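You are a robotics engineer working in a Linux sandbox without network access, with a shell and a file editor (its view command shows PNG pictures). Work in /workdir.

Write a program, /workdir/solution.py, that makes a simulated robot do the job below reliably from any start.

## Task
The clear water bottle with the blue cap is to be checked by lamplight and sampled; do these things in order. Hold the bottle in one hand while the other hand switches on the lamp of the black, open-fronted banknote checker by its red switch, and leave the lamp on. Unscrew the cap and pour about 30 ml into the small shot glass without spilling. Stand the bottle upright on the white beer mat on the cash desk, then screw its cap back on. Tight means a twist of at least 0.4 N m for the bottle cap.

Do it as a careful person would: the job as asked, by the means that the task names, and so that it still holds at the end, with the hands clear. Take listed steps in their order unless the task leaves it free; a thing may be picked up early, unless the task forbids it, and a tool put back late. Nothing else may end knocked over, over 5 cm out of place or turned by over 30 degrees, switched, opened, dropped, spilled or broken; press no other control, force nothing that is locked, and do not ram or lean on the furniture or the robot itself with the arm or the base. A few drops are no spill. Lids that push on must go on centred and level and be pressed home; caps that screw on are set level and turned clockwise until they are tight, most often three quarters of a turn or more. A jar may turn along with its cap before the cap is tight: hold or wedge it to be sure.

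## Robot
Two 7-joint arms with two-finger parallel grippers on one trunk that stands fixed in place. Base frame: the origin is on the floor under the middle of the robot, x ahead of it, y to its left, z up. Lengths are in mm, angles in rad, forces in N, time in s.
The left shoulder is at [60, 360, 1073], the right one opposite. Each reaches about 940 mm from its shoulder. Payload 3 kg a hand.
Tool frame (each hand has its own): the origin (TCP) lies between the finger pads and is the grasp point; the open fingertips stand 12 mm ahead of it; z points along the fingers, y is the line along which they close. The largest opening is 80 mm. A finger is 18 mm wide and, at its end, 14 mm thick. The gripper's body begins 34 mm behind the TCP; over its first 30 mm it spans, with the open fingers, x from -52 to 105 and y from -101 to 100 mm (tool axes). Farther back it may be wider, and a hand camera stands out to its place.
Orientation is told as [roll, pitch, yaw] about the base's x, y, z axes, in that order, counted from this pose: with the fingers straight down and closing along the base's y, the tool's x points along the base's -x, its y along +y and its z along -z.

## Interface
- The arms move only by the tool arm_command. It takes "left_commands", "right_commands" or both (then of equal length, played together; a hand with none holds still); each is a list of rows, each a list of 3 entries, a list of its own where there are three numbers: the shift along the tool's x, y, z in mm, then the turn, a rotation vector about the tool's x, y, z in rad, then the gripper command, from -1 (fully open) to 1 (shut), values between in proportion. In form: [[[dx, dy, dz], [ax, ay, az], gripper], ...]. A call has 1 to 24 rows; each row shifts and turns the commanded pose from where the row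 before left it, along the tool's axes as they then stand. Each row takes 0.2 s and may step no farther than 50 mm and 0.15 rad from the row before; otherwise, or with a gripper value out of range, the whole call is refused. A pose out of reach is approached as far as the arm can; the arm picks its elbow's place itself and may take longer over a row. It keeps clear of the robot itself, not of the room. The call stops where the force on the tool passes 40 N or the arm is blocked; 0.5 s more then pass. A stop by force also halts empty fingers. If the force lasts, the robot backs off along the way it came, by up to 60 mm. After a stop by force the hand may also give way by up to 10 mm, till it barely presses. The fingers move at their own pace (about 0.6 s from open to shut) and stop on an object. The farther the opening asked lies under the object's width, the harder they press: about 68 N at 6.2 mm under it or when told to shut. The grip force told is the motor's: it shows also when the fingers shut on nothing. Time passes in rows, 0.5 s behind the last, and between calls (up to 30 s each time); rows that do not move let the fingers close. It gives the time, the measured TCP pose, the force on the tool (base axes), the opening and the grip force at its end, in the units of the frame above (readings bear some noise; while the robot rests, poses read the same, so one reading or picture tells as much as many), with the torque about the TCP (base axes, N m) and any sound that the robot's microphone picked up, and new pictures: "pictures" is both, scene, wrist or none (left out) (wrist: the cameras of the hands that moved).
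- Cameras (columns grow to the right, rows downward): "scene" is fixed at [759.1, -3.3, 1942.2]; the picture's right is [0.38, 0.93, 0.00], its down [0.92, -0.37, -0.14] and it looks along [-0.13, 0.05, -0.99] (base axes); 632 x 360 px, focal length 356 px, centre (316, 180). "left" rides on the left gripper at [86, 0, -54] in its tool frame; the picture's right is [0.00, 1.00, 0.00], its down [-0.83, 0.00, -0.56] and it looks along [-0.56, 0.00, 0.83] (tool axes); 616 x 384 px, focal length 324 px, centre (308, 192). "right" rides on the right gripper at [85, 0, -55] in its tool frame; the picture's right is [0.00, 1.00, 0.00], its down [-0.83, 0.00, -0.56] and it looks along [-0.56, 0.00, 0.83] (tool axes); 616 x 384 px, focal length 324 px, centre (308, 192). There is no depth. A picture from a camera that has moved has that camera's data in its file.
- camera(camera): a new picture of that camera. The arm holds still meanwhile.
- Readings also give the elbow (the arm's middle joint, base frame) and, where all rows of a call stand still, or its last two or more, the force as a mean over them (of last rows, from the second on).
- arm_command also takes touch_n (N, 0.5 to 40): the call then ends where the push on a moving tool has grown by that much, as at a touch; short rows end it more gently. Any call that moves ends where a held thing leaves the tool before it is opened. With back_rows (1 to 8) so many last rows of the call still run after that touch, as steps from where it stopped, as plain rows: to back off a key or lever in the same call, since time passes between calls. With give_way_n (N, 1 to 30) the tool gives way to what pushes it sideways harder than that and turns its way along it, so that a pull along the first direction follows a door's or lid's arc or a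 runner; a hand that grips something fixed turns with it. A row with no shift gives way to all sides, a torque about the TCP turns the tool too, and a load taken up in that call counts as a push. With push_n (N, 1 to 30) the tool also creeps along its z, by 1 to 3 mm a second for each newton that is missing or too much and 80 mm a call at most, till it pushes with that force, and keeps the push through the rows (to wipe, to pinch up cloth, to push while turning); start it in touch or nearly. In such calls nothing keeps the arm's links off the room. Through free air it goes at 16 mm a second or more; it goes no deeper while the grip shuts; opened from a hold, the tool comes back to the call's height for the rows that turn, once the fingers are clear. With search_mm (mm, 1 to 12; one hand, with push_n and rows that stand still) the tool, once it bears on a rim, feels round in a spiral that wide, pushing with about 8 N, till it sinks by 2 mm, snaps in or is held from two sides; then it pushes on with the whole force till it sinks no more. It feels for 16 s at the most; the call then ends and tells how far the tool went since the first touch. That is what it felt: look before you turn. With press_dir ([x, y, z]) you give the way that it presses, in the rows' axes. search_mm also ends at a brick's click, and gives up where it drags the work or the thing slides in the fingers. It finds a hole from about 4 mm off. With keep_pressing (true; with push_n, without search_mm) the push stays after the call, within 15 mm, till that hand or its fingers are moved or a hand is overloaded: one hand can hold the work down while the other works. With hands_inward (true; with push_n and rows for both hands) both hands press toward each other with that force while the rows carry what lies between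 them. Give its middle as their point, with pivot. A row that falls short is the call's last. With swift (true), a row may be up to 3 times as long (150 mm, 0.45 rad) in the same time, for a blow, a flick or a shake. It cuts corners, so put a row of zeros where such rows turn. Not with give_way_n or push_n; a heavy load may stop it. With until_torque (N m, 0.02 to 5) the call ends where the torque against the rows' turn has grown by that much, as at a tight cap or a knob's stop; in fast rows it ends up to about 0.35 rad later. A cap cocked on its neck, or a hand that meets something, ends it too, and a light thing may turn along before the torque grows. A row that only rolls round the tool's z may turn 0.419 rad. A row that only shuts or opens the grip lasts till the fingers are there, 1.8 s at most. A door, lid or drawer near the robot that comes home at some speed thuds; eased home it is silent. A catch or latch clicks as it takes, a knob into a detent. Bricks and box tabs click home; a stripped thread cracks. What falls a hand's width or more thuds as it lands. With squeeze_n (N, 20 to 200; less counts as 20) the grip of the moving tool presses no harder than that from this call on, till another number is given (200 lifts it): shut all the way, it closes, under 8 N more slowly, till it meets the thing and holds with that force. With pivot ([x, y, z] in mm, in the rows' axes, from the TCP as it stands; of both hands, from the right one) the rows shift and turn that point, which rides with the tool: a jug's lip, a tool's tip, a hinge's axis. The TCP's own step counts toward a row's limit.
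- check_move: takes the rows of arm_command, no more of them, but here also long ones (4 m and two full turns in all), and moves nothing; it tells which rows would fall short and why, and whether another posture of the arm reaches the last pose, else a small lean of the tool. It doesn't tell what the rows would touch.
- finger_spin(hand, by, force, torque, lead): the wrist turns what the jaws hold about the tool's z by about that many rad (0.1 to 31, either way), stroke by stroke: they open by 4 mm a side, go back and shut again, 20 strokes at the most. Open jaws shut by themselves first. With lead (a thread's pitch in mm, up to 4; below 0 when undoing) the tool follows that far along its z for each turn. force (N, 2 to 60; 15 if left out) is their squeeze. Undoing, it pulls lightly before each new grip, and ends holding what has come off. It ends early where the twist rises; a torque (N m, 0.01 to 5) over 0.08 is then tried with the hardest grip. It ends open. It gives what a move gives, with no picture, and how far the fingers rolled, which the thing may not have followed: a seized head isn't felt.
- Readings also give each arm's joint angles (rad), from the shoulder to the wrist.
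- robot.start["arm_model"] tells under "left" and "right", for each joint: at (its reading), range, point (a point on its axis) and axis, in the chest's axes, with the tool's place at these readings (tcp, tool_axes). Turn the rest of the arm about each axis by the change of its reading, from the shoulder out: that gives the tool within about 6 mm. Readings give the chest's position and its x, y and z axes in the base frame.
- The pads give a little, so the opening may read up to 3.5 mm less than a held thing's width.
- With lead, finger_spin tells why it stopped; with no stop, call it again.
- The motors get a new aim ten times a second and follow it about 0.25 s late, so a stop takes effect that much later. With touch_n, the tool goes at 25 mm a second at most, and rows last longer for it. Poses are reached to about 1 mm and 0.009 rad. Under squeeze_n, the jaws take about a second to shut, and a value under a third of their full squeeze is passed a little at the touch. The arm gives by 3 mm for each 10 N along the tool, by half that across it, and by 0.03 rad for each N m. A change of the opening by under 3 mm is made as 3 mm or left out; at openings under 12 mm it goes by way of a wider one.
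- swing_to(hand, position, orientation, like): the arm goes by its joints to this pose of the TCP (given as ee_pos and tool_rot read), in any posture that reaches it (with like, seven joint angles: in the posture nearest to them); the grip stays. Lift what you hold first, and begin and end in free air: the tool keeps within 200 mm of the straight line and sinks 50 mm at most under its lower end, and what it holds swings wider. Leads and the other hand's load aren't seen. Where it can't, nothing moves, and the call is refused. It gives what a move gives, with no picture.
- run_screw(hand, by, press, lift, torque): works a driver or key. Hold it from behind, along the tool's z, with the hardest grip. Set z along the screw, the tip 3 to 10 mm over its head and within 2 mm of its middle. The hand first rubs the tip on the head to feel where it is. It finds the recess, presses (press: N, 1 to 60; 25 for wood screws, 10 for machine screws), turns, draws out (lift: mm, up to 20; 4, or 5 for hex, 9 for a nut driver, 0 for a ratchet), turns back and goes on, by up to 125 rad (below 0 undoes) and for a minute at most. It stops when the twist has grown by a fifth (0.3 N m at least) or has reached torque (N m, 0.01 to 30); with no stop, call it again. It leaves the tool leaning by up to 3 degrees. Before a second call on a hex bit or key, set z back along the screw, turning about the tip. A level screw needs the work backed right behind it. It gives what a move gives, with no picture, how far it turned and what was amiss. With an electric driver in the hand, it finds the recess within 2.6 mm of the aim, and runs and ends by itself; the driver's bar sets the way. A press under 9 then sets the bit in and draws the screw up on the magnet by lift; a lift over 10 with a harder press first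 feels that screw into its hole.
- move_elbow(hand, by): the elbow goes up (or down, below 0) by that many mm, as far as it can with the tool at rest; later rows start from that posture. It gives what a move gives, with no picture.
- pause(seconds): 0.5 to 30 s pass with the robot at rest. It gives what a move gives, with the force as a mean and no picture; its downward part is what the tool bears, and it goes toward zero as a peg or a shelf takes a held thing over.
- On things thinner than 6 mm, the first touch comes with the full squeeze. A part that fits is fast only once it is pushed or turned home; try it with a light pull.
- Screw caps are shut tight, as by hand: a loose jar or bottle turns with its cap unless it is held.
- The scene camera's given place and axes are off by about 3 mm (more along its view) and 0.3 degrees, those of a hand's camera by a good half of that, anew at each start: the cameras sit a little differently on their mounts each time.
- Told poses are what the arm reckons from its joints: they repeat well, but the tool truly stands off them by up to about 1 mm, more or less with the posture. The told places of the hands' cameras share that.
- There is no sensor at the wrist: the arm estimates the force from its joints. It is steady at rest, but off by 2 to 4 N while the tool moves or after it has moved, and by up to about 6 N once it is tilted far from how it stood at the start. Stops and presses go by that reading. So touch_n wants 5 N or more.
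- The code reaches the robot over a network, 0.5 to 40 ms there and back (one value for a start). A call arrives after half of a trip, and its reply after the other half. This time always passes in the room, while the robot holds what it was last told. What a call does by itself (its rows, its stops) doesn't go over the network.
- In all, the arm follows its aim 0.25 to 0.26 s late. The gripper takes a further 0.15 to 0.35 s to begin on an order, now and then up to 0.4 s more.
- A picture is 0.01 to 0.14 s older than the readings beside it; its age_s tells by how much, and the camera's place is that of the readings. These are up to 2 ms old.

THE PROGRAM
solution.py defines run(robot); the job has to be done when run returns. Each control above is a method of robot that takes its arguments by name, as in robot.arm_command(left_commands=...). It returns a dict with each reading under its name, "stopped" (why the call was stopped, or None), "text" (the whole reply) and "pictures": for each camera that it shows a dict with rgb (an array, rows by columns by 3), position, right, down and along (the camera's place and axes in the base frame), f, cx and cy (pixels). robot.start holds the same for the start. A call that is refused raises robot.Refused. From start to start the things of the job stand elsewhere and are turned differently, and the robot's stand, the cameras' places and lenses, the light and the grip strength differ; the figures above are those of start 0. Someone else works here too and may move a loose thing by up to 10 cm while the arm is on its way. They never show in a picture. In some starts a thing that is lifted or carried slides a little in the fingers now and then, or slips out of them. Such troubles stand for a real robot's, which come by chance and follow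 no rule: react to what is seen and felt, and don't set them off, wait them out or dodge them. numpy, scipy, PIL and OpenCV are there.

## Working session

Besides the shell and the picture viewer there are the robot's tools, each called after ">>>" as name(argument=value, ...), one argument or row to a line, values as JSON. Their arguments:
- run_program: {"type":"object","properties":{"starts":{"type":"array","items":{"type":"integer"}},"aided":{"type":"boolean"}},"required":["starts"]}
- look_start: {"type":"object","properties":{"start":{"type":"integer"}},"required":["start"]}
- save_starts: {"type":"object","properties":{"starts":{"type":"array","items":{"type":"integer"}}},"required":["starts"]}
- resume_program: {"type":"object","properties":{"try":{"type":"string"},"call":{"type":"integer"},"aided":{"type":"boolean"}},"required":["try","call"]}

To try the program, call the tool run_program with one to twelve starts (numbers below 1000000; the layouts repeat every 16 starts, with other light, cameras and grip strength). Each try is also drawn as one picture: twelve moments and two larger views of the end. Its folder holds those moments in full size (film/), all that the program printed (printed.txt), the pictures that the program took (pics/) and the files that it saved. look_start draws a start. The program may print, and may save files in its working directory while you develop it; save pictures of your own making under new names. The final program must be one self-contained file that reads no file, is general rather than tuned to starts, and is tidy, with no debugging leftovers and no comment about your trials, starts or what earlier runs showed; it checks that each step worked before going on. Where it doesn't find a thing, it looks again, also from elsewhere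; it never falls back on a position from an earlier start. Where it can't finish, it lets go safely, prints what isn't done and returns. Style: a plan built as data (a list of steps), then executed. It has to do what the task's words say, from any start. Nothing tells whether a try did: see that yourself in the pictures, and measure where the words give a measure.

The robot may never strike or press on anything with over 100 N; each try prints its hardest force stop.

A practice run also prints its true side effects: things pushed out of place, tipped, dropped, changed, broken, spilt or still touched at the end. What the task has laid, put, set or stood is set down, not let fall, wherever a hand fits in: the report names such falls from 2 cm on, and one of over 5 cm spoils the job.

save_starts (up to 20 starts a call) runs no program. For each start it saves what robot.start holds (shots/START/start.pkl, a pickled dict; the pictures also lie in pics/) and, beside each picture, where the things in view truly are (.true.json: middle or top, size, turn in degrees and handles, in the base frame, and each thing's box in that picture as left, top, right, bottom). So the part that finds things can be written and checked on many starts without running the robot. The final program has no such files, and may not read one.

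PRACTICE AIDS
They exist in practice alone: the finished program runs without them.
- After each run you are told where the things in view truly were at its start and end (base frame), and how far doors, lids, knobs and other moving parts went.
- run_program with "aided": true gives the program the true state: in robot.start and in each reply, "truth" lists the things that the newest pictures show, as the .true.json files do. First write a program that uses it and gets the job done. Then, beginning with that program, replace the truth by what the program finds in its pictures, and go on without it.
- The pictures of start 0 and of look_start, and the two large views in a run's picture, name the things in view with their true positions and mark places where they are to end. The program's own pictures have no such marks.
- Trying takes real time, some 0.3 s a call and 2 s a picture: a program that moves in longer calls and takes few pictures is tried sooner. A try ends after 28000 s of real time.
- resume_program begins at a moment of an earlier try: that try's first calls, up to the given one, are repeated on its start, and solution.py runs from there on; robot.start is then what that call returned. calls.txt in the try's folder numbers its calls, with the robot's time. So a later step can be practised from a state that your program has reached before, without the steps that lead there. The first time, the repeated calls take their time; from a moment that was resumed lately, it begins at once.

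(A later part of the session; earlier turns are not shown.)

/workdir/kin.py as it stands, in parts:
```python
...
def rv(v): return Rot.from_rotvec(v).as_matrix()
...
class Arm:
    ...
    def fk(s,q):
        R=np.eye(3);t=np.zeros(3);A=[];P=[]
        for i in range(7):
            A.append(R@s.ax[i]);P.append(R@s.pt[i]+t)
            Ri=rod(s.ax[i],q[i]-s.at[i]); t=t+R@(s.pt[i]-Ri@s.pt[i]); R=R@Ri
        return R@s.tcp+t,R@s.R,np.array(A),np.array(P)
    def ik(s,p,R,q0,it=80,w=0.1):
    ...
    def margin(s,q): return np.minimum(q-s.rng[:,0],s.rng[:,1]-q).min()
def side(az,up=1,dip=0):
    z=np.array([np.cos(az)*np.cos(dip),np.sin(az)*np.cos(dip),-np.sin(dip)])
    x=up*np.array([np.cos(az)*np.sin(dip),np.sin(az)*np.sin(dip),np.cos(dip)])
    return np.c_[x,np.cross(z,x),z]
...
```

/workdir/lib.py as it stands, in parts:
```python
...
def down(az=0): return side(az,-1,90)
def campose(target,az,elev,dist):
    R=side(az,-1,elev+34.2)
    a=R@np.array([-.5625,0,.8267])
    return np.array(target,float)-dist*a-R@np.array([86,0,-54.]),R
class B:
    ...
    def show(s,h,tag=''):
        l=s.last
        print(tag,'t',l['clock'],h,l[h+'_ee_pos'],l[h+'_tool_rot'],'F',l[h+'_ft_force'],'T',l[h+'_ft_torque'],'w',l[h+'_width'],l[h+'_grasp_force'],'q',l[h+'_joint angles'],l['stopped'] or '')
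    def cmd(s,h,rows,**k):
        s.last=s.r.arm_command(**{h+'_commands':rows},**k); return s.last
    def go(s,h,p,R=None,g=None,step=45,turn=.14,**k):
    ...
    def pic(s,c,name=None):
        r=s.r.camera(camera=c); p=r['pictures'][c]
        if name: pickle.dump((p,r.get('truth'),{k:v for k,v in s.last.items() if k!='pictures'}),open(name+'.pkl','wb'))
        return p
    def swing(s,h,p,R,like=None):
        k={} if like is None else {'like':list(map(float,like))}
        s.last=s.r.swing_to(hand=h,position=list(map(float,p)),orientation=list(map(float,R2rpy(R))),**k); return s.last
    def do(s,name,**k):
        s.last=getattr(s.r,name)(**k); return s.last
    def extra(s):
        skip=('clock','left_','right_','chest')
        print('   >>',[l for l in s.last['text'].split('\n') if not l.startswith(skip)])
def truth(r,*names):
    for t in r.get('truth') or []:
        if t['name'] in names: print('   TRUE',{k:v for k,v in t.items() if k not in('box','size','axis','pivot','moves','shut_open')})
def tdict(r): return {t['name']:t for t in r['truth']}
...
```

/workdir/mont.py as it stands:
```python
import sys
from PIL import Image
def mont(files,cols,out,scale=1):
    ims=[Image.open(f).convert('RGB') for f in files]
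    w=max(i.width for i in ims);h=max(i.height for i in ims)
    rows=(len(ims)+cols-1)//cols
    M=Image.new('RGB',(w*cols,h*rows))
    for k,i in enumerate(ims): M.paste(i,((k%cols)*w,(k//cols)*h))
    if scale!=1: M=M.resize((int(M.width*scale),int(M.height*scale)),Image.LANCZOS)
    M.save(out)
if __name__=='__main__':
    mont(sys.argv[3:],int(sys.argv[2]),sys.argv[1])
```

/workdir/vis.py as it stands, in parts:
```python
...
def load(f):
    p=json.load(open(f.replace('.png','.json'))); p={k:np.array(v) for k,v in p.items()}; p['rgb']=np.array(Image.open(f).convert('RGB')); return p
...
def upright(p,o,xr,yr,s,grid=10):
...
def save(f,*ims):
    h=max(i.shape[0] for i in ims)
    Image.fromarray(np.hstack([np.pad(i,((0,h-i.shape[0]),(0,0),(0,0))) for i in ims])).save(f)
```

View /workdir/v/a.png

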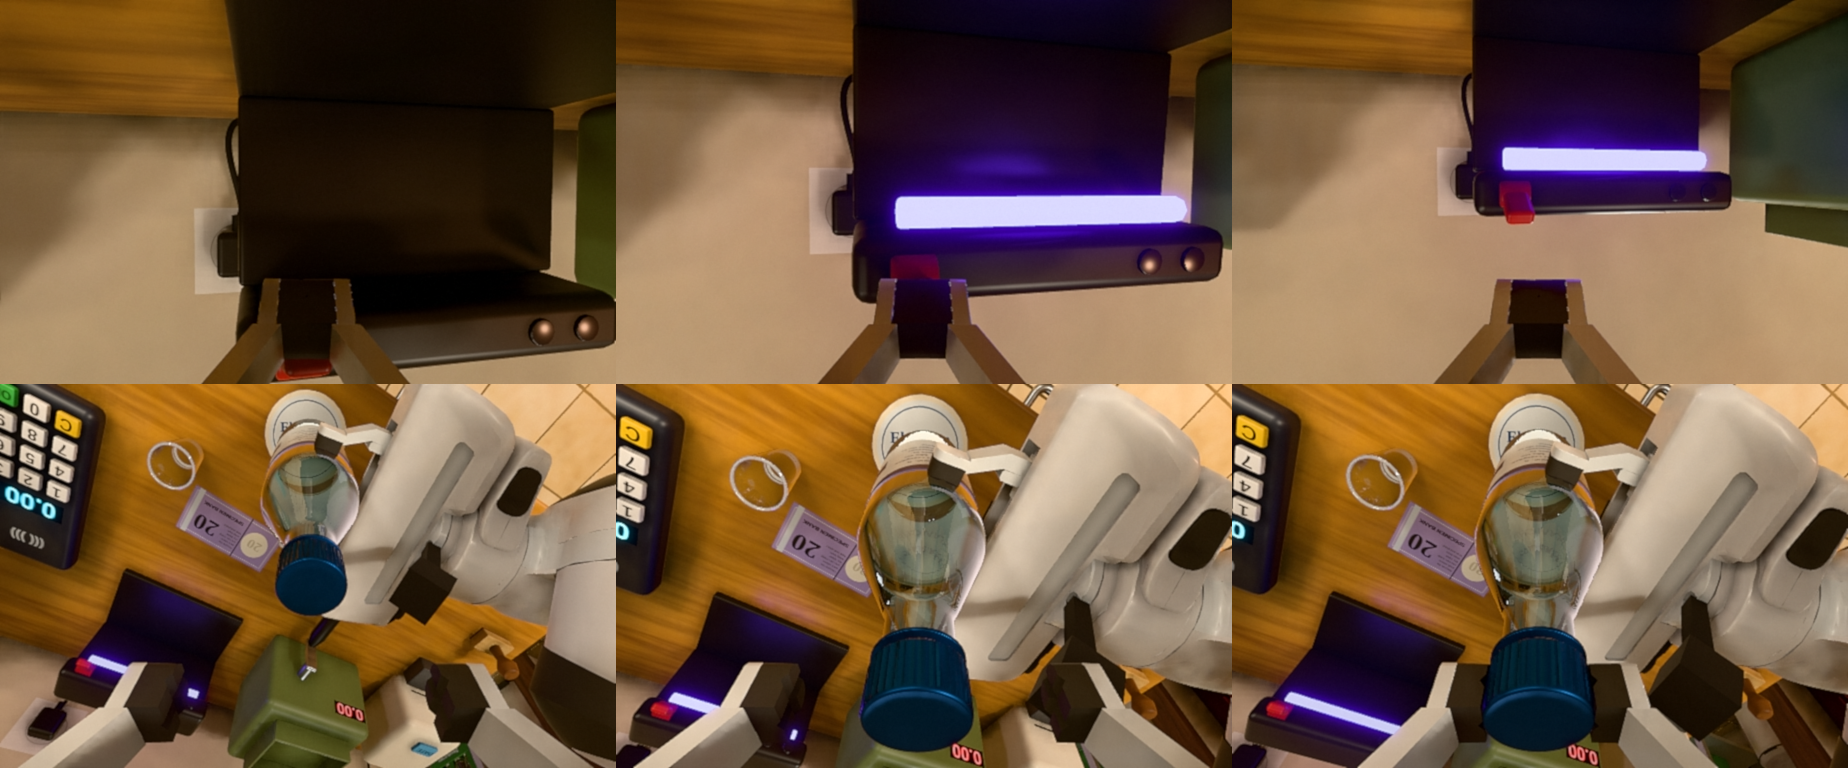

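```bash
cd /workdir
cat >> kin.py <<'E'
def spheres(arm,q):
    p,R,A,P=arm.fk(q); W=P[4]; hub=A[5]; f=W-P[3]; f/=np.linalg.norm(f)
    a5=A[4]*np.sign(A[4]@f)
    if arm is L: hub=-hub
    off=P[6]-W-107*R[:,2]
    S=[(P[3],65),(W-220*a5,58),(W-150*a5+55*hub,45),(W-80*a5+85*hub,40),(W+80*hub,55),(W+50*hub,55),(W,52),(W+off,52),(W+off-35*R[:,2],48),(W+off+70*R[:,2],52)]
    for y in (-75,-40,0,40,75): S.append((p+R@[0,y,-62],33))
    S.append((p+R@[86,0,-54],26))
    return S
E
cat > t4.py <<'E'
from kin import *
rng=np.random.default_rng(1)
for sy in (-50,-200):
  res=[]
  for az in (10,20,30,40):
    for dip in (10,20,30,40):
      for roll in (0,180,90,-90):
        R=side(np.radians(az),-1,np.radians(dip))@rv([0,0,np.radians(roll)])
        p=np.array([950,sy,997.])-12*R[:,2]
        best=None
        for q5 in (0,0.8,1.5,2.2):
          for q7 in (-2.5,-1,0.5):
            q,e=Rr.ik(p,R,[0.2,1.0,0.0,1.0,q5,0.3,q7],it=40,w=0.05)
            if e<1 and Rr.margin(q)>0.15:
                S=spheres(Rr,q); low=min(c[2]-r for c,r in S[:10]); lh=min(c[2]-r for c,r in S[10:])
                if best is None or low>best[0]: best=(low,lh,az,dip,roll,q)
        if best: res.append(best)
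  res.sort(key=lambda r:-r[0])
  print(sy)
  for r in [r for r in res if r[1]>925][:12]: print('  %.0f %.0f'%r[:2],*r[2:])
E
time python3 t4.py
```

```text
-50
  1019 930 40 30 0 [ 0.5   1.32 -0.59  0.56  1.49  0.56 -1.09]
  1019 936 40 30 -90 [ 0.5   1.32 -0.6   0.56  1.5   0.56 -2.67]
  1019 936 40 30 90 [ 0.44  1.28 -0.37  0.57  1.28  0.51  0.49]
  1019 954 20 40 90 [ 0.4   1.27 -0.19  0.56  0.28  0.45  1.45]
  1019 948 20 40 0 [ 0.39  1.27 -0.16  0.57  0.24  0.44 -0.1 ]
  1019 954 20 40 -90 [ 0.39  1.26 -0.15  0.57  0.23  0.44 -1.67]
  1018 1012 20 40 180 [ 0.45  1.3  -0.36  0.53  0.49  0.47 -3.31]
  1008 954 30 40 90 [0.28 1.32 0.14 0.47 0.14 0.51 1.22]
  1008 948 30 40 0 [ 0.28  1.32  0.15  0.47  0.13  0.51 -0.35]
  1008 954 30 40 -90 [ 0.28  1.32  0.15  0.47  0.12  0.51 -1.92]
  1008 1012 30 40 180 [ 0.26  1.32  0.21  0.47  0.05  0.51 -3.47]
  1007 936 30 30 -90 [ 0.57  1.3  -0.6   0.63  1.37  0.39 -2.46]
-200
  1041 954 40 40 90 [ 0.23  1.02 -0.17  0.92  1.01  0.63  0.39]
  1041 954 30 40 90 [ 0.36  1.01 -0.35  0.99  1.12  0.51  0.52]
  1041 954 20 40 90 [ 0.51  1.05 -0.55  1.02  1.18  0.44  0.72]
  1041 948 40 40 0 [-0.07  1.03  0.4   0.98  0.38  0.48 -0.96]
  1041 948 30 40 0 [ 0.18  0.97 -0.01  1.03  0.75  0.4  -0.94]
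  1041 1012 40 40 180 [ 0.35  1.06 -0.44  0.9   1.27  0.72  1.92]
  1041 954 40 40 -90 [ 0.31  1.04 -0.35  0.91  1.18  0.68 -2.78]
  1041 954 30 40 -90 [ 0.43  1.04 -0.5   0.98  1.26  0.56 -2.65]
  1041 948 20 40 0 [ 0.48  1.03 -0.49  1.03  1.12  0.41 -0.84]
  1041 954 20 40 -90 [ 0.48  1.03 -0.49  1.03  1.12  0.41 -2.41]
  1029 954 10 40 90 [ 0.61  1.11 -0.72  1.04  1.14  0.39  1.  ]
  1028 948 10 40 0 [ 0.57  1.08 -0.64  1.05  1.04  0.35 -0.54]
real	0m11.804s
user	0m11.821s
sys	0m0.044s
```

```bash
cd /workdir; cat > e3.py <<'E'
def run(robot):
    b=B(robot); b.g={'left':1,'right':1}
    b.do('finger_spin',hand='right',by=-12,force=30,lead=-3); b.show('right','spin'); b.extra()
    truth(robot.camera(camera='right'),'water bottle','bottle cap')
    p,R=b.pose('right')
    b.go('right',p+[0,0,25],step=5,touch_n=8); b.show('right','up'); b.extra()
    b.pic('right','u1'); truth(robot.camera(camera='scene'),'water bottle','bottle cap')
    if b.last['stopped']: return
    b.go('right',p+[0,0,50]); b.pic('right','u2')
    r=robot.camera(camera='scene'); T=tdict(r); gl=np.array(T['shot glass']['centre'])
    b.go('right',[470,-200,1250],down(10)); b.show('right')
    p,R=campose(gl+[0,0,25],20,18,190)
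    b.go('right',p+[0,0,100],R); b.go('right',p,R); b.show('right','view'); b.extra()
    b.pic('right','g0')
    al=np.radians(-105); dv=np.array([np.cos(al),np.sin(al),0]); ax=np.cross(Z,dv)
    def pose(th):
        t=np.radians(th); R=rv(ax*t)@side(-85)
        zc=max(990,918+238*np.cos(t)+34*np.sin(t))
        mouth=np.array([gl[0],gl[1],zc])-dv*(10+max(0,65-th))
        return mouth-120*R[:,0]-3*R[:,2],R
    for th in (0,20,40,55,65,70):
        b.go('left',*pose(th),step=25,turn=.08); b.show('left','tilt%d'%th); b.extra()
    truth(robot.camera(camera='scene'),'water bottle','shot glass')
    b.pic('right','g1')
E
cat lib.py e3.py > solution.py
```

```text
(no output)
```

>>> resume_program(
  try="003_start0",
  call=32,
  aided=true,
)

```text
start 0: the program ran to its end; ended at 70 s after 20 calls; force stops 0; side effects: water bottle tipped; water bottle is still touched; water bottle/cap is still touched; picture: runs/004_start0/film.png
truly, at the start (base frame, mm): water bottle middle [649.0, 156.0, 1019.0], turned 84.0 degrees; note checker power switch middle [959.0, -100.0, 1021.0], turned to -25.0 degrees (shut -25.0, open 25.0); shot glass middle [678.0, -129.0, 930.0], turned 59.0 degrees; beer mat middle [613.0, 19.0, 901.0], turned 118.0 degrees; bottle cap middle [649.0, 156.0, 1132.0], turned 84.0 degrees
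truly, at the end (base frame, mm): water bottle middle [730.0, 25.0, 992.0], turned 25.0 degrees; note checker power switch middle [953.0, -98.0, 1033.0], turned to 24.9 degrees (shut -25.0, open 25.0); shot glass middle [698.0, -93.0, 930.0], turned 61.0 degrees; beer mat middle [613.0, 19.0, 901.0], turned 118.0 degrees; bottle cap middle [580.0, -33.0, 1237.0], turned 122.0 degrees; banknote middle [770.0, -10.0, 900.0], its own corners [[742.0, 58.0, 900.0], [730.0, -72.0, 900.0], [798.0, -78.0, 901.0], [810.0, 52.0, 900.0]], 100% lying open; banknote without a foil stripe middle [750.0, 150.0, 900.0], its own corners [[709.0, 211.0, 900.0], [723.0, 82.0, 900.0], [791.0, 89.0, 900.0], [777.0, 218.0, 900.0]], 100% lying open; coin counter crank middle [847.0, 175.0, 945.0], turned to -0.0 degrees (shut 0.0, open 360.0); card terminal clear key middle [717.0, -201.0, 939.0], slid to -0.0 (shut 0.0, open 3.0); card terminal 7 key middle [744.0, -201.0, 939.0], slid to -0.0 (shut 0.0, open 3.0); card terminal 4 key middle [771.0, -201.0, 939.0], slid to -0.0 (shut 0.0, open 3.0); card terminal 1 key middle [798.0, -201.0, 939.0], slid to -0.0 (shut 0.0, open 3.0); card terminal 0 key middle [717.0, -230.0, 939.0], slid to -0.0 (shut 0.0, open 3.0); card terminal 8 key middle [744.0, -230.0, 939.0], slid to -0.0 (shut 0.0, open 3.0); card terminal 5 key middle [771.0, -230.0, 939.0], slid to -0.0 (shut 0.0, open 3.0); card terminal 2 key middle [798.0, -230.0, 939.0], slid to -0.0 (shut 0.0, open 3.0)
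truly, parts that move: note checker power switch turns from -25 (shut) to 25 (open) degrees: -25 at the start, -25 to 25 on the way, 24.9 at the end; coin counter crank turns from 0 (shut) to 360 (open) degrees: -0 at the start, -0 to -0 on the way, -0 at the end; token drawer slides from 0 (shut) to 336 (open) mm: 0 at the start, 0 to 0 on the way, 0 at the end; card terminal clear key slides from 0 (shut) to 3 (open) mm: -0 at the start, -0 to -0 on the way, -0 at the end; card terminal 7 key slides from 0 (shut) to 3 (open) mm: -0 at the start, -0 to -0 on the way, -0 at the end; card terminal 4 key slides from 0 (shut) to 3 (open) mm: -0 at the start, -0 to -0 on the way, -0 at the end; card terminal 1 key slides from 0 (shut) to 3 (open) mm: -0 at the start, -0 to -0 on the way, -0 at the end; card terminal 2 key slides from 0 (shut) to 3 (open) mm: -0 at the start, -0 to -0 on the way, -0 at the end
ter bottle', 'centre': [620.0, 28.0, 1061.0], 'yaw': 57.0, 'tilt': 1, 'foot_top_z': [941.0, 1181.0]}
   TRUE {'name': 'bottle cap', 'centre': [620.0, 29.0, 1209.0], 'yaw': 88.0, 'tilt': 1, 'foot_top_z': [1199.0, 1218.0]}
 t 60.1 right [579.8, -33.3, 1241.4] [0.003, -0.003, -1.45] F [1.1, -0.6, 1.3] T [0.24, -0.02, -0.04] w 31.4 52.6 q [-0.202, 1.325, 2.227, 1.279, -1.494, 2.262, -3.644] 
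view t 61.6 right [580.2, -32.4, 1240.6] [0.003, -0.003, -1.452] F [0.5, -1.2, 1.3] T [0.24, -0.16, 0.05] w 31.4 52.9 q [-0.201, 1.325, 2.224, 1.278, -1.496, 2.26, -3.646] 
   >> ['right hand out of reach, approached as far as the arm can: row 1 (row 1: joint 7 at its end (1 is at the shoulder); short by 17.0 mm and 0.14 rad)', "right joints allow a turn about the tool's z of: [5.76, 0.0]"]
tilt0 t 63.2 left [717.5, -17.8, 1036.1] [1.295, 1.567, 2.955] F [-1.8, 0.0, -5.4] T [-0.17, -0.49, -0.16] w 67.6 60.4 q [0.272, 0.634, 0.035, 1.635, 1.813, 1.262, 0.836] 
   >> ["left joints allow a turn about the tool's z of: [4.538, -1.222]"]
tilt20 t 64.8 left [722.7, 2.5, 1041.1] [-0.356, 1.22, 1.304] F [-0.8, -0.8, -6.5] T [-0.37, -0.58, -0.11] w 67.6 60.6 q [0.361, 0.543, -0.058, 1.635, 1.546, 1.061, 0.92] 
   >> ["left joints allow a turn about the tool's z of: [4.538, -1.047]"]
tilt40 t 66.3 left [726.1, 18.1, 1032.7] [-0.351, 0.873, 1.3] F [-1.4, -0.5, -5.1] T [-0.12, -0.43, -0.07] w 67.6 60.1 q [0.475, 0.504, -0.148, 1.634, 1.236, 0.888, 1.04] 
   >> ["left joints allow a turn about the tool's z of: [4.712, -1.047]"]
tilt55 t 68.0 left [728.1, 22.4, 1015.3] [-0.349, 0.613, 1.316] F [0.1, 0.0, -4.4] T [-0.12, -0.21, -0.21] w 67.6 60.2 q [0.51, 0.503, -0.129, 1.648, 0.937, 0.724, 1.194] 
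   >> ["left joints allow a turn about the tool's z of: [5.934, -0.698]"]
tilt65 t 69.2 left [728.5, 24.0, 1001.4] [-0.344, 0.434, 1.311] F [-0.4, -0.1, -4.1] T [-0.23, -0.24, -0.16] w 67.6 60.7 q [0.599, 0.522, -0.204, 1.649, 0.747, 0.67, 1.306] 
   >> ["left joints allow a turn about the tool's z of: [5.934, -0.873]"]
tilt70 t 70.1 left [729.2, 26.7, 993.2] [-0.356, 0.346, 1.306] F [0.3, -1.0, -4.6] T [-0.09, -0.28, -0.19] w 67.6 60.4 q [0.646, 0.532, -0.246, 1.66, 0.66, 0.63, 1.351] 
   >> ["left joints allow a turn about the tool's z of: [5.934, -0.698]"]
   TRUE {'name': 'water bottle', 'centre': [730.0, 25.0, 991.0], 'yaw': 25.0, 'tilt': 70, 'foot_top_z': [907.0, 1076.0]}
   TRUE {'name': 'shot glass', 'centre': [698.0, -93.0, 930.0], 'yaw': 61.0, 'tilt': 0, 'foot_top_z': [900.0, 960.0]}
```

```bash
cd /workdir; head -8 runs/004_start0/printed.txt | cut -c1-330; cat runs/004_start0/calls.txt | tail -21| tr '\n' ';'; python3 - <<'E'
from mont import mont
import glob
f=sorted(glob.glob('runs/004_start0/pics/*right.png'))
print(f); mont(f[-4:],2,'v/a.png')
E
```

```text
spin t 55.6 right [620.5, 29.4, 1187.1] [0.005, -0.001, -2.056] F [0.3, -1.2, -0.2] T [0.23, -0.12, -0.18] w 31.5 26.3 q [0.038, 0.569, 0.871, 1.157, -0.431, 1.593, -3.412] it has come off its thread and is still held
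   >> ['fingers rolled: -3.84', 'strokes: 2', 'stopped: it has come off its thread and is still held']
   TRUE {'name': 'water bottle', 'centre': [620.0, 28.0, 1061.0], 'yaw': 57.0, 'tilt': 1, 'foot_top_z': [941.0, 1181.0]}
   TRUE {'name': 'bottle cap', 'centre': [620.0, 29.0, 1183.0], 'yaw': 88.0, 'tilt': 1, 'foot_top_z': [1174.0, 1193.0]}
up t 57.2 right [620.6, 29.1, 1212.2] [0.005, -0.001, -2.056] F [1.3, -0.2, -2.3] T [0.22, 0.19, -0.22] w 31.4 52.7 q [0.084, 0.588, 0.86, 1.049, -0.443, 1.674, -3.423] 
   >> ["right joints allow a turn about the tool's z of: [5.585, -0.175]"]
   TRUE {'name': 'water bottle', 'centre': [620.0, 28.0, 1061.0], 'yaw': 57.0, 'tilt': 1, 'foot_top_z': [941.0, 1181.0]}
   TRUE {'name': 'bottle cap', 'centre': [620.0, 29.0, 1209.0], 'yaw': 88.0, 'tilt': 1, 'foot_top_z': [1199.0, 1218.0]}
32 37.6 s camera;33 55.6 s finger_spin;34 55.6 s camera;35 57.2 s arm_command;36 57.2 s camera;37 57.3 s camera;38 58.0 s arm_command;39 58.1 s camera;40 58.1 s camera;41 60.1 s arm_command;42 60.9 s arm_command;43 61.6 s arm_command;44 61.7 s camera;45 63.2 s arm_command;46 64.8 s arm_command;47 66.3 s arm_command;48 68.0 s arm_command;49 69.2 s arm_command;50 70.1 s arm_command;51 70.2 s camera;52 70.2 s camera;['runs/004_start0/pics/038_right.png', 'runs/004_start0/pics/041_right.png', 'runs/004_start0/pics/043_right.png', 'runs/004_start0/pics/046_right.png', 'runs/004_start0/pics/051_right.png', 'runs/004_start0/pics/061_right.png']
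```

View /workdir/v/a.png

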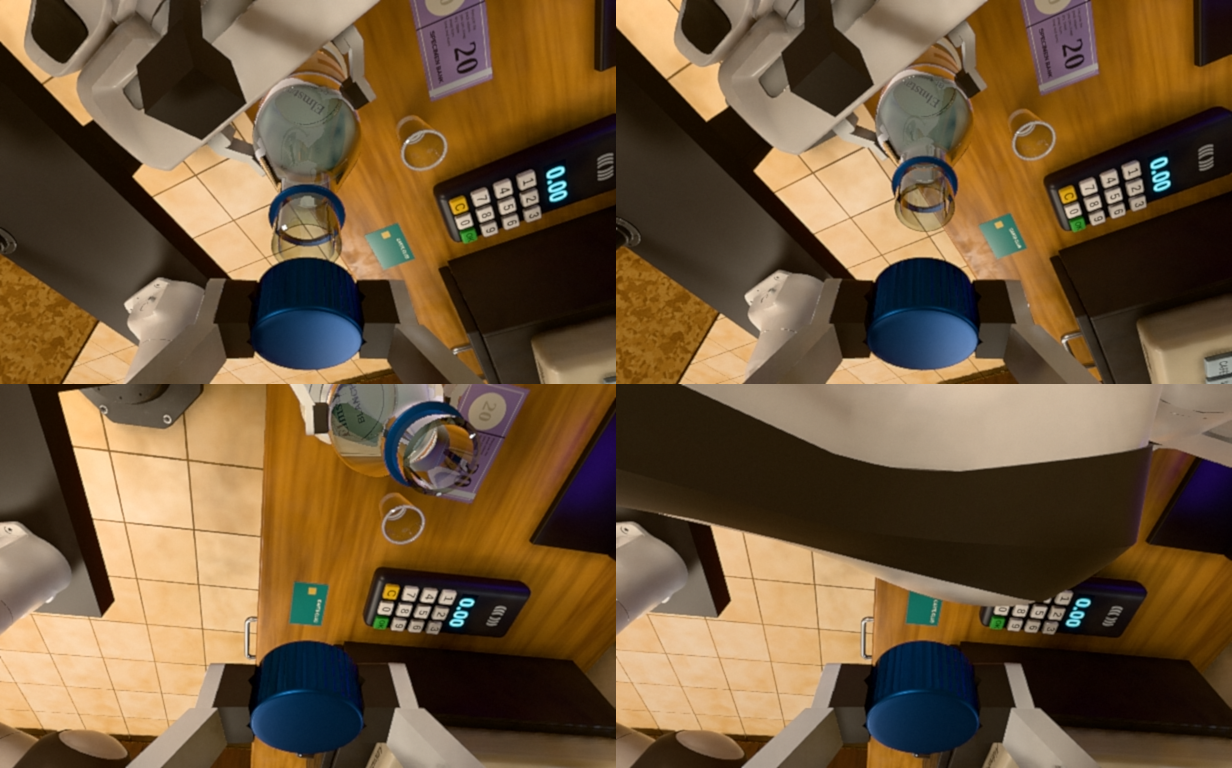

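```bash
cd /workdir
cat > e4.py <<'E'
def run(robot):
    b=B(robot); b.g={'left':1,'right':1}
    r=robot.camera(camera='scene'); T=tdict(r); gl=np.array(T['shot glass']['centre'])
    b.swing('right',[500,-250,1280],down(20),[0.1,-0.1,0.2,1.7,0,1.6,0]); b.show('right')
    p,R=campose(gl+[0,0,25],25,18,170)
    b.go('right',p+[0,0,100],R); b.go('right',p,R); b.show('right','view'); b.extra()
    b.pic('right','g0')
    al=np.radians(-105); dv=np.array([np.cos(al),np.sin(al),0]); ax=np.cross(Z,dv)
    def pose(th):
        t=np.radians(th); R=rv(ax*t)@side(-85)
        zc=max(990,918+238*np.cos(t)+34*np.sin(t))
        mouth=np.array([gl[0],gl[1],zc])-dv*(10+max(0,65-th))
        return mouth-120*R[:,0]-3*R[:,2],R
    for th in (0,20,40,55,65,70):
        b.go('left',*pose(th),step=25,turn=.08)
    b.pic('right','g1')
    for th in (72,74,75,76,77,78,79):
        b.go('left',*pose(th),step=25,turn=.08); p,R=b.pose('left'); print(th,np.degrees(np.arccos(R[2,0])).round(2),p,b.last['clock'],b.last['left_ft_force'],b.last['left_ft_torque']); b.extra()
        b.pic('right','t%d'%th)
E
cat lib.py e4.py > solution.py
```

```text
(no output)
```

>>> resume_program(
  try="004_start0",
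  call=40,
  aided=true,
)

```text
start 0: the program ran to its end; ended at 81 s after 26 calls; force stops 0; side effects: water bottle tipped; water bottle/cap tipped; water bottle is still touched; water bottle/cap is still touched; picture: runs/005_start0/film.png
truly, at the start (base frame, mm): water bottle middle [649.0, 156.0, 1019.0], turned 84.0 degrees; note checker power switch middle [959.0, -100.0, 1021.0], turned to -25.0 degrees (shut -25.0, open 25.0); shot glass middle [678.0, -129.0, 930.0], turned 59.0 degrees; beer mat middle [613.0, 19.0, 901.0], turned 118.0 degrees; bottle cap middle [649.0, 156.0, 1132.0], turned 84.0 degrees
truly, at the end (base frame, mm): water bottle middle [731.0, 29.0, 974.0], turned 10.0 degrees; note checker power switch middle [953.0, -98.0, 1033.0], turned to 24.9 degrees (shut -25.0, open 25.0); shot glass middle [698.0, -93.0, 930.0], turned 61.0 degrees; beer mat middle [613.0, 19.0, 901.0], turned 118.0 degrees; bottle cap middle [645.0, -118.0, 1015.0], turned -124.0 degrees; banknote middle [770.0, -10.0, 900.0], its own corners [[742.0, 58.0, 900.0], [730.0, -72.0, 900.0], [798.0, -78.0, 901.0], [810.0, 52.0, 900.0]], 100% lying open; card terminal clear key middle [717.0, -201.0, 939.0], slid to -0.0 (shut 0.0, open 3.0); banknote without a foil stripe middle [750.0, 150.0, 900.0], its own corners [[709.0, 211.0, 900.0], [723.0, 82.0, 900.0], [791.0, 89.0, 900.0], [777.0, 218.0, 900.0]], 100% lying open; card terminal 7 key middle [744.0, -201.0, 939.0], slid to -0.0 (shut 0.0, open 3.0); card terminal 0 key middle [717.0, -230.0, 939.0], slid to -0.0 (shut 0.0, open 3.0); card terminal 8 key middle [744.0, -230.0, 939.0], slid to -0.0 (shut 0.0, open 3.0); card terminal 4 key middle [771.0, -201.0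, 939.0], slid to -0.0 (shut 0.0, open 3.0); card terminal OK key middle [717.0, -259.0, 939.0], slid to -0.0 (shut 0.0, open 3.0); card terminal 5 key middle [771.0, -230.0, 939.0], slid to -0.0 (shut 0.0, open 3.0); coin counter crank middle [847.0, 175.0, 945.0], turned to -0.0 degrees (shut 0.0, open 360.0); card terminal 9 key middle [744.0, -259.0, 939.0], slid to -0.0 (shut 0.0, open 3.0)
truly, parts that move: note checker power switch turns from -25 (shut) to 25 (open) degrees: -25 at the start, -25 to 24.9 on the way, 24.9 at the end; card terminal clear key slides from 0 (shut) to 3 (open) mm: -0 at the start, -0 to -0 on the way, -0 at the end; card terminal 7 key slides from 0 (shut) to 3 (open) mm: -0 at the start, -0 to -0 on the way, -0 at the end; coin counter crank turns from 0 (shut) to 360 (open) degrees: -0 at the start, -0 to -0 on the way, -0 at the end; card terminal 4 key slides from 0 (shut) to 3 (open) mm: -0 at the start, -0 to -0 on the way, -0 at the end; card terminal 0 key slides from 0 (shut) to 3 (open) mm: -0 at the start, -0 to -0 on the way, -0 at the end; card terminal 8 key slides from 0 (shut) to 3 (open) mm: -0 at the start, -0 to -0 on the way, -0 at the end; card terminal 1 key slides from 0 (shut) to 3 (open) mm: -0 at the start, -0 to -0 on the way, -0 at the end
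 t 63.4 right [500.3, -250.1, 1280.5] [0.0, 0.002, 0.353] F [1.5, -0.8, -0.2] T [0.43, 0.14, -0.12] w 31.4 52.7 q [0.084, -0.311, 0.131, 1.862, 0.038, 1.588, -0.143] 
view t 67.1 right [643.0, -119.1, 1017.0] [-0.001, -0.663, 0.435] F [-0.3, -0.4, 1.0] T [-0.01, -0.1, 0.22] w 31.4 52.1 q [0.185, 0.154, 0.209, 2.313, 0.012, 0.016, -0.066] 
   >> ["right joints allow a turn about the tool's z of: [2.967, -4.538]"]
72 72.12 [728.9  28.1 989.1] 76.4 [0.5, -1.3, -4.0] [0.03, -0.13, -0.06]
   >> ["left joints allow a turn about the tool's z of: [5.934, -0.873]"]
74 73.9 [730.3  29.6 986.3] 77.2 [0.2, -0.8, -4.3] [-0.02, -0.19, -0.16]
   >> ["left joints allow a turn about the tool's z of: [5.934, -0.873]"]
75 75.16 [729.1  29.1 983.4] 78.0 [-0.1, -2.3, -4.7] [0.1, -0.12, -0.09]
   >> ["left joints allow a turn about the tool's z of: [5.934, -0.873]"]
76 76.02 [730.4  30.7 983.4] 78.8 [0.2, -1.6, -4.2] [0.05, -0.24, -0.26]
   >> ["left joints allow a turn about the tool's z of: [5.934, -0.873]"]
77 76.71 [729.4  30.4 979.8] 79.6 [-0.4, -1.3, -3.9] [0.05, -0.18, -0.09]
   >> ["left joints allow a turn about the tool's z of: [5.934, -0.873]"]
78 78.2 [730.1  30.6 979.1] 80.4 [-1.2, -0.2, -4.0] [-0.17, -0.26, -0.15]
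   >> ["left joints allow a turn about the tool's z of: [5.934, -0.873]"]
79 78.88 [730.9  30.9 975.9] 81.2 [-1.2, -1.1, -4.0] [-0.13, -0.26, -0.13]
   >> ["left joints allow a turn about the tool's z of: [5.934, -0.873]"]
```

```bash
cd /workdir; tail -18 runs/005_start0/calls.txt | tr '\n' ';'; python3 - <<'E'
from vis import *
d='runs/005_start0/'
P={n:pickle.load(open(d+n+'.pkl','rb'))[0] for n in ('g0','g1','t74','t76','t78','t79')}
a=np.hstack([P['g1']['rgb'][::-1,::-1],P['t79']['rgb'][::-1,::-1]])
b=np.hstack([upright(P[n],[698,-93,900],(-38,39),(-15,115),4) for n in ('g0','t76','t78','t79')])
Image.fromarray(np.vstack([a,b])).save('v/a.png')
E
```

```text
49 73.4 s arm_command;50 74.6 s arm_command;51 75.6 s arm_command;52 75.6 s camera;53 76.4 s arm_command;54 76.4 s camera;55 77.2 s arm_command;56 77.2 s camera;57 78.0 s arm_command;58 78.0 s camera;59 78.8 s arm_command;60 78.8 s camera;61 79.6 s arm_command;62 79.6 s camera;63 80.4 s arm_command;64 80.4 s camera;65 81.2 s arm_command;66 81.2 s camera;
```

View /workdir/v/a.png

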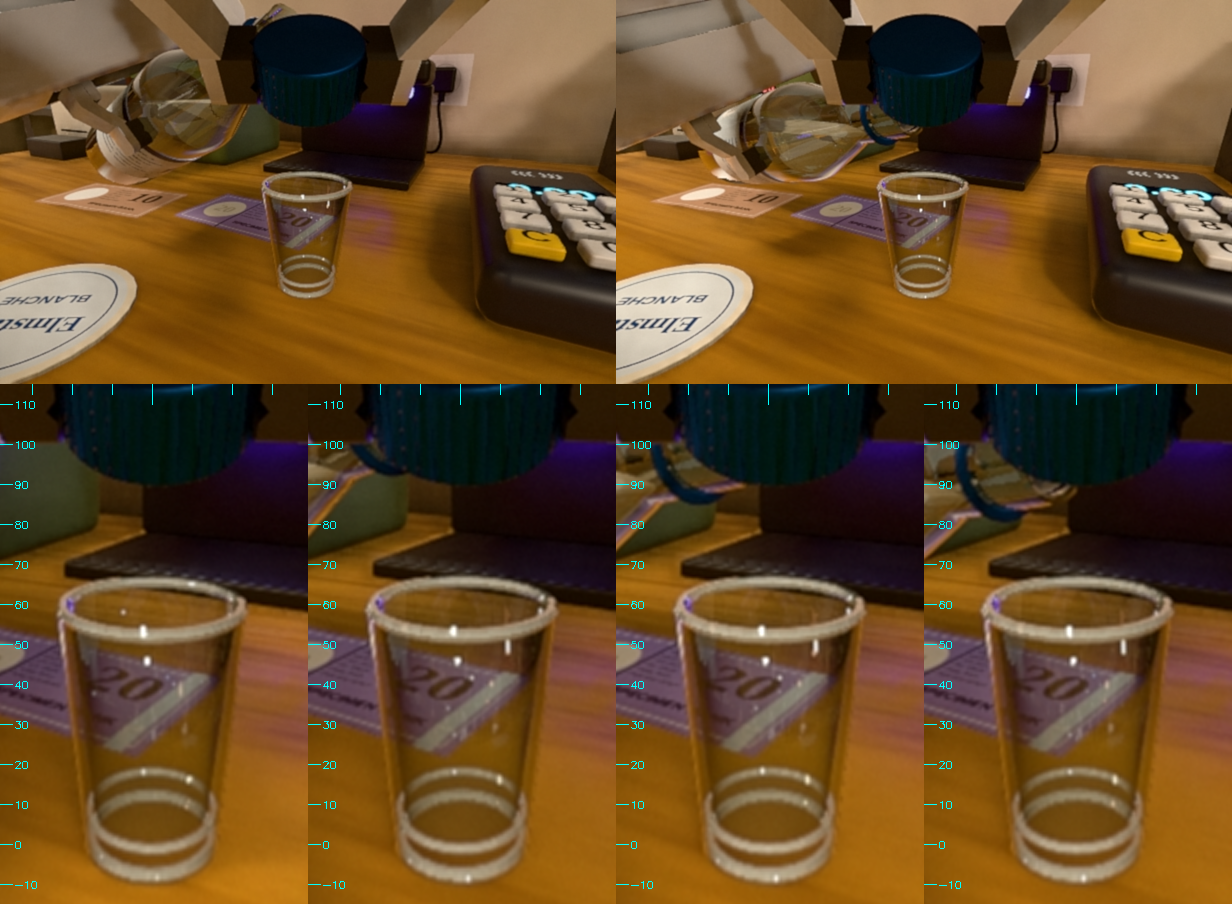

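```bash
cd /workdir; cat > e5.py <<'E'
import time
def run(robot):
    b=B(robot); b.g={'left':1,'right':1}
    b.do('pause',seconds=0.5)
    gl=np.array([698,-93,930.])
    p,R=campose(gl+[0,0,65],25,4,165)
    b.go('right',p,R); b.show('right','view'); b.extra()
    b.pic('right','g0')
    al=np.radians(-105); dv=np.array([np.cos(al),np.sin(al),0]); ax=np.cross(Z,dv)
    for i in range(5):
        p,R=b.pose('left')
        piv=np.array([120,0,3.])-12*R.T@Z
        b.cmd('left',[[[0,0,0],list(map(float,R.T@ax*np.radians(.7))),1]],pivot=list(map(float,piv)))
        p,R=b.pose('left'); print(i,np.degrees(np.arccos(R[2,0])).round(2),p+R@piv,b.last['clock'],b.last['left_ft_force'],b.last['left_ft_torque']); b.extra()
        b.pic('right','t%d'%i)
        b.do('pause',seconds=1); p,R=b.pose('left'); print(np.degrees(np.arccos(R[2,0])).round(2)); b.pic('right','p%d'%i)
    b.cmd('left',[[[0,0,0],list(map(float,-R.T@ax*np.radians(4))),1]],pivot=list(map(float,piv))); b.extra()
    b.pic('right','end')
    truth(robot.camera(camera='scene'),'water bottle','shot glass')
E
cat lib.py e5.py > solution.py
```

```text
(no output)
```

>>> resume_program(
  try="005_start0",
  call=66,
  aided=true,
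)

```text
start 0: the program ran to its end; ended at 96 s after 26 calls; force stops 0; side effects: water bottle tipped; water bottle/cap tipped; water bottle is still touched; water bottle/cap is still touched; picture: runs/006_start0/film.png
truly, at the start (base frame, mm): water bottle middle [649.0, 156.0, 1019.0], turned 84.0 degrees; note checker power switch middle [959.0, -100.0, 1021.0], turned to -25.0 degrees (shut -25.0, open 25.0); shot glass middle [678.0, -129.0, 930.0], turned 59.0 degrees; beer mat middle [613.0, 19.0, 901.0], turned 118.0 degrees; bottle cap middle [649.0, 156.0, 1132.0], turned 84.0 degrees
truly, at the end (base frame, mm): water bottle middle [732.0, 30.0, 973.0], turned 11.0 degrees; note checker power switch middle [953.0, -98.0, 1033.0], turned to 24.9 degrees (shut -25.0, open 25.0); shot glass middle [698.0, -93.0, 930.0], turned 61.0 degrees; beer mat middle [613.0, 19.0, 901.0], turned 118.0 degrees; bottle cap middle [639.0, -121.0, 1039.0], turned -118.0 degrees; banknote middle [770.0, -10.0, 900.0], its own corners [[742.0, 58.0, 900.0], [730.0, -72.0, 900.0], [798.0, -78.0, 901.0], [810.0, 52.0, 900.0]], 100% lying open; banknote without a foil stripe middle [750.0, 150.0, 900.0], its own corners [[709.0, 211.0, 900.0], [723.0, 82.0, 900.0], [791.0, 89.0, 900.0], [777.0, 218.0, 900.0]], 100% lying open; card terminal clear key middle [717.0, -201.0, 939.0], slid to -0.0 (shut 0.0, open 3.0); card terminal 7 key middle [744.0, -201.0, 939.0], slid to -0.0 (shut 0.0, open 3.0); card terminal 0 key middle [717.0, -230.0, 939.0], slid to -0.0 (shut 0.0, open 3.0); card terminal 8 key middle [744.0, -230.0, 939.0], slid to -0.0 (shut 0.0, open 3.0); card terminal 4 key middle [771.0, -201.0, 939.0], slid to -0.0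 (shut 0.0, open 3.0); coin counter crank middle [847.0, 175.0, 945.0], turned to -0.0 degrees (shut 0.0, open 360.0); card terminal OK key middle [717.0, -259.0, 939.0], slid to -0.0 (shut 0.0, open 3.0); card terminal 5 key middle [771.0, -230.0, 939.0], slid to -0.0 (shut 0.0, open 3.0); card terminal 9 key middle [744.0, -259.0, 939.0], slid to -0.0 (shut 0.0, open 3.0)
truly, parts that move: note checker power switch turns from -25 (shut) to 25 (open) degrees: -25 at the start, -25 to 24.9 on the way, 24.9 at the end; card terminal clear key slides from 0 (shut) to 3 (open) mm: -0 at the start, -0 to -0 on the way, -0 at the end; card terminal 7 key slides from 0 (shut) to 3 (open) mm: -0 at the start, -0 to -0 on the way, -0 at the end; coin counter crank turns from 0 (shut) to 360 (open) degrees: -0 at the start, -0 to -0 on the way, -0 at the end; card terminal 4 key slides from 0 (shut) to 3 (open) mm: -0 at the start, -0 to -0 on the way, -0 at the end; card terminal 0 key slides from 0 (shut) to 3 (open) mm: -0 at the start, -0 to -0 on the way, -0 at the end; card terminal 8 key slides from 0 (shut) to 3 (open) mm: -0 at the start, -0 to -0 on the way, -0 at the end; card terminal 1 key slides from 0 (shut) to 3 (open) mm: -0 at the start, -0 to -0 on the way, -0 at the end
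view t 83.2 right [635.8, -122.4, 1041.0] [-0.002, -0.904, 0.443] F [-0.5, -1.0, 0.1] T [0.15, -0.12, 0.01] w 31.4 53.3 q [-0.058, 0.152, 0.45, 2.419, -0.002, -0.316, -0.084] 
   >> ["right joints allow a turn about the tool's z of: [3.491, -4.887]"]
0 79.57 [700.74 -82.89 983.95] 84.0 [-0.4, -0.3, -4.4] [-0.11, -0.21, -0.2]
   >> ["left joints allow a turn about the tool's z of: [5.934, -0.698]"]
79.57
1 80.43 [700.65 -83.73 984.47] 86.4 [-0.6, 1.2, -6.3] [-0.24, -0.36, -0.24]
   >> ["left joints allow a turn about the tool's z of: [5.934, -0.698]"]
80.32
2 81.18 [700.38 -84.   983.72] 88.8 [-0.6, -0.4, -5.3] [-0.26, -0.26, -0.12]
   >> ["left joints allow a turn about the tool's z of: [5.934, -0.698]"]
81.12
3 81.92 [700.53 -83.88 983.77] 91.2 [0.0, -0.6, -5.3] [-0.17, -0.16, -0.28]
   >> ["left joints allow a turn about the tool's z of: [5.934, -0.698]"]
81.92
4 82.61 [700.62 -83.77 984.14] 93.6 [0.7, -0.6, -5.4] [-0.15, -0.23, -0.06]
   >> ["left joints allow a turn about the tool's z of: [5.934, -0.698]"]
82.61
   >> ["left joints allow a turn about the tool's z of: [5.934, -0.873]"]
   TRUE {'name': 'water bottle', 'centre': [732.0, 30.0, 973.0], 'yaw': 11.0, 'tilt': 78, 'foot_top_z': [904.0, 1043.0]}
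   TRUE {'name': 'shot glass', 'centre': [698.0, -93.0, 930.0], 'yaw': 61.0, 'tilt': 0, 'foot_top_z': [900.0, 960.0]}
```

```bash
cd /workdir; tail -6 runs/006_start0/calls.txt | tr '\n' ';'; python3 - <<'E'
from vis import *
d='runs/006_start0/'
N=['g0','t0','p0','t1','p1','t2','p2','t3','p3','t4','p4','end']
P={n:pickle.load(open(d+n+'.pkl','rb'))[0] for n in N}
I=[upright(P[n],[698,-93,900],(-35,35),(-15,115),4) for n in N]
Image.fromarray(np.vstack([np.hstack(I[:6]),np.hstack(I[6:])])).save('v/a.png')
E
```

```text
87 93.6 s camera;88 95.2 s pause;89 95.2 s camera;90 96.0 s arm_command;91 96.0 s camera;92 96.1 s camera;
```

View /workdir/v/a.png

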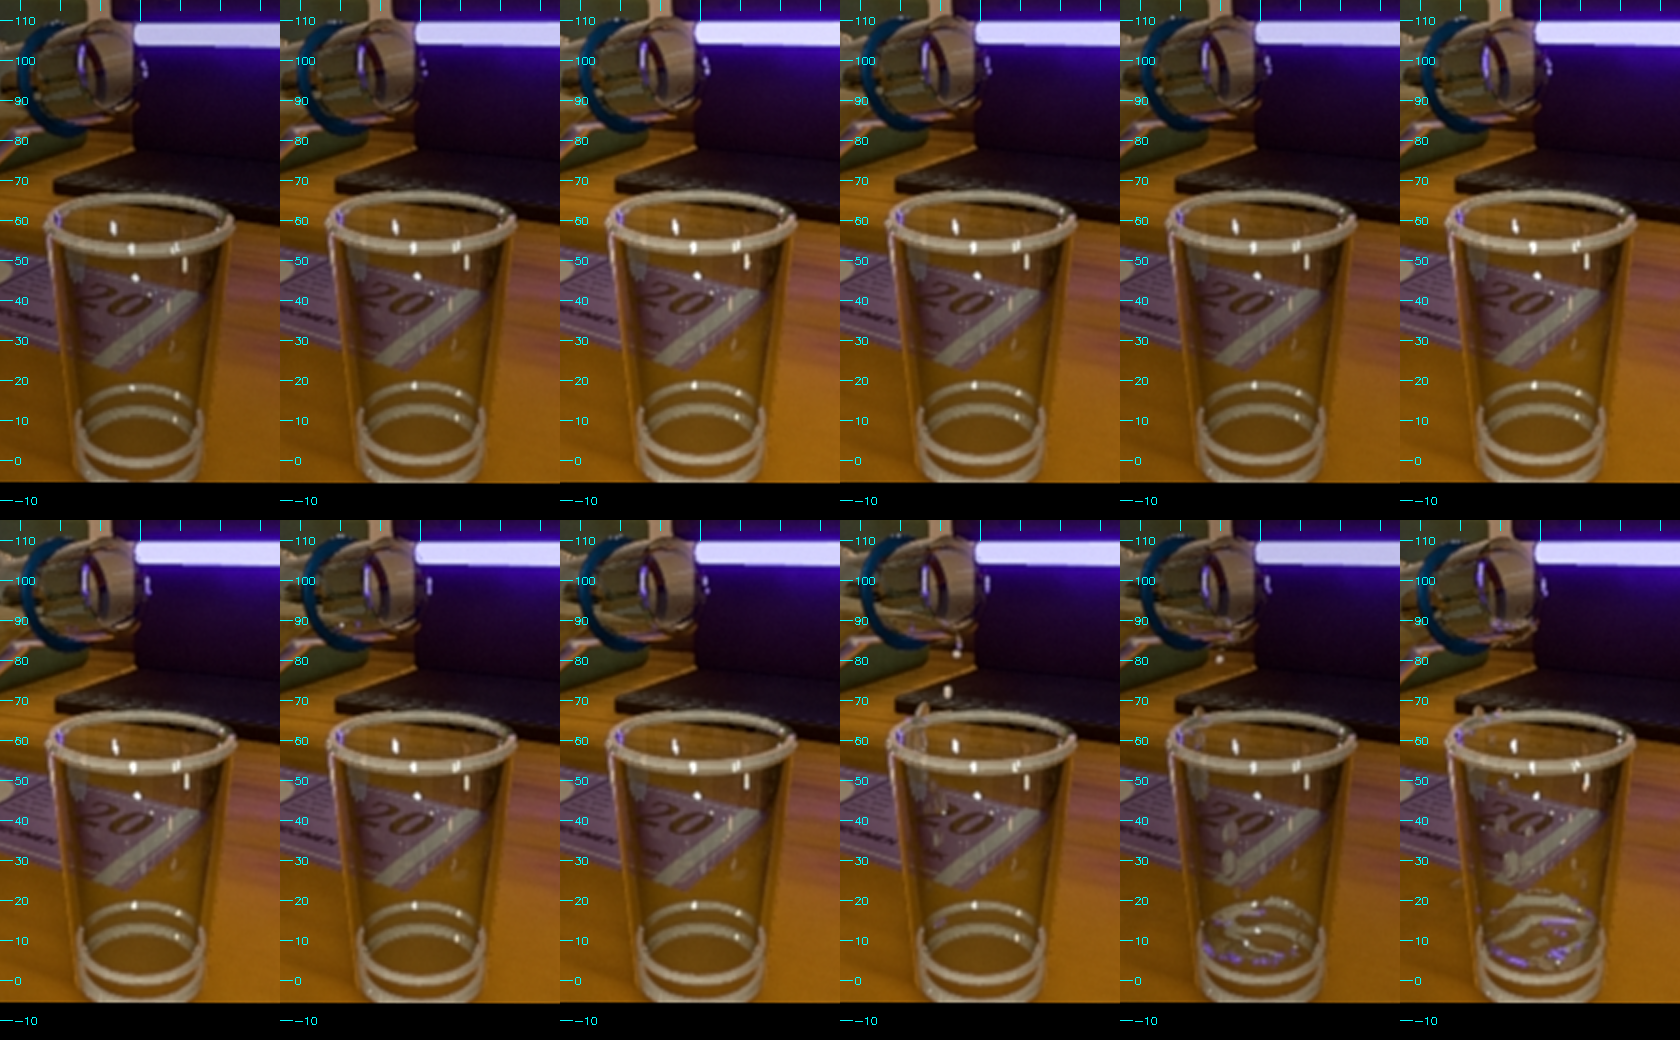

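```bash
cd /workdir
cat > e6.py <<'E'
import time
def run(robot):
    b=B(robot); b.g={'left':1,'right':1}
    b.do('pause',seconds=0.5)
    gl=np.array([698,-93,930.])
    p,R=campose(gl+[0,0,52],25,4,165)
    b.go('right',p,R)
    al=np.radians(-105); dv=np.array([np.cos(al),np.sin(al),0]); ax=np.cross(Z,dv)
    p,R=b.pose('left'); b.go('left',p+dv*13-8*Z)
    b.pic('right','g0')
    for i in range(5):
        p,R=b.pose('left')
        piv=np.array([120,0,3.])-12*R.T@Z
        b.cmd('left',[[[0,0,0],list(map(float,R.T@ax*np.radians(.6))),1]],pivot=list(map(float,piv)))
        p,R=b.pose('left'); print(i,np.degrees(np.arccos(R[2,0])).round(2),p+R@piv,b.last['clock']); b.extra()
        b.pic('right','t%d'%i)
        time.sleep(1); b.pic('right','p%d'%i)
    b.cmd('left',[[[0,0,0],list(map(float,-R.T@ax*np.radians(4))),1]],pivot=list(map(float,piv))); b.extra()
    b.pic('right','end')
    time.sleep(2); b.pic('right','end2')
E
cat lib.py e6.py > solution.py
```

```text
(no output)
```

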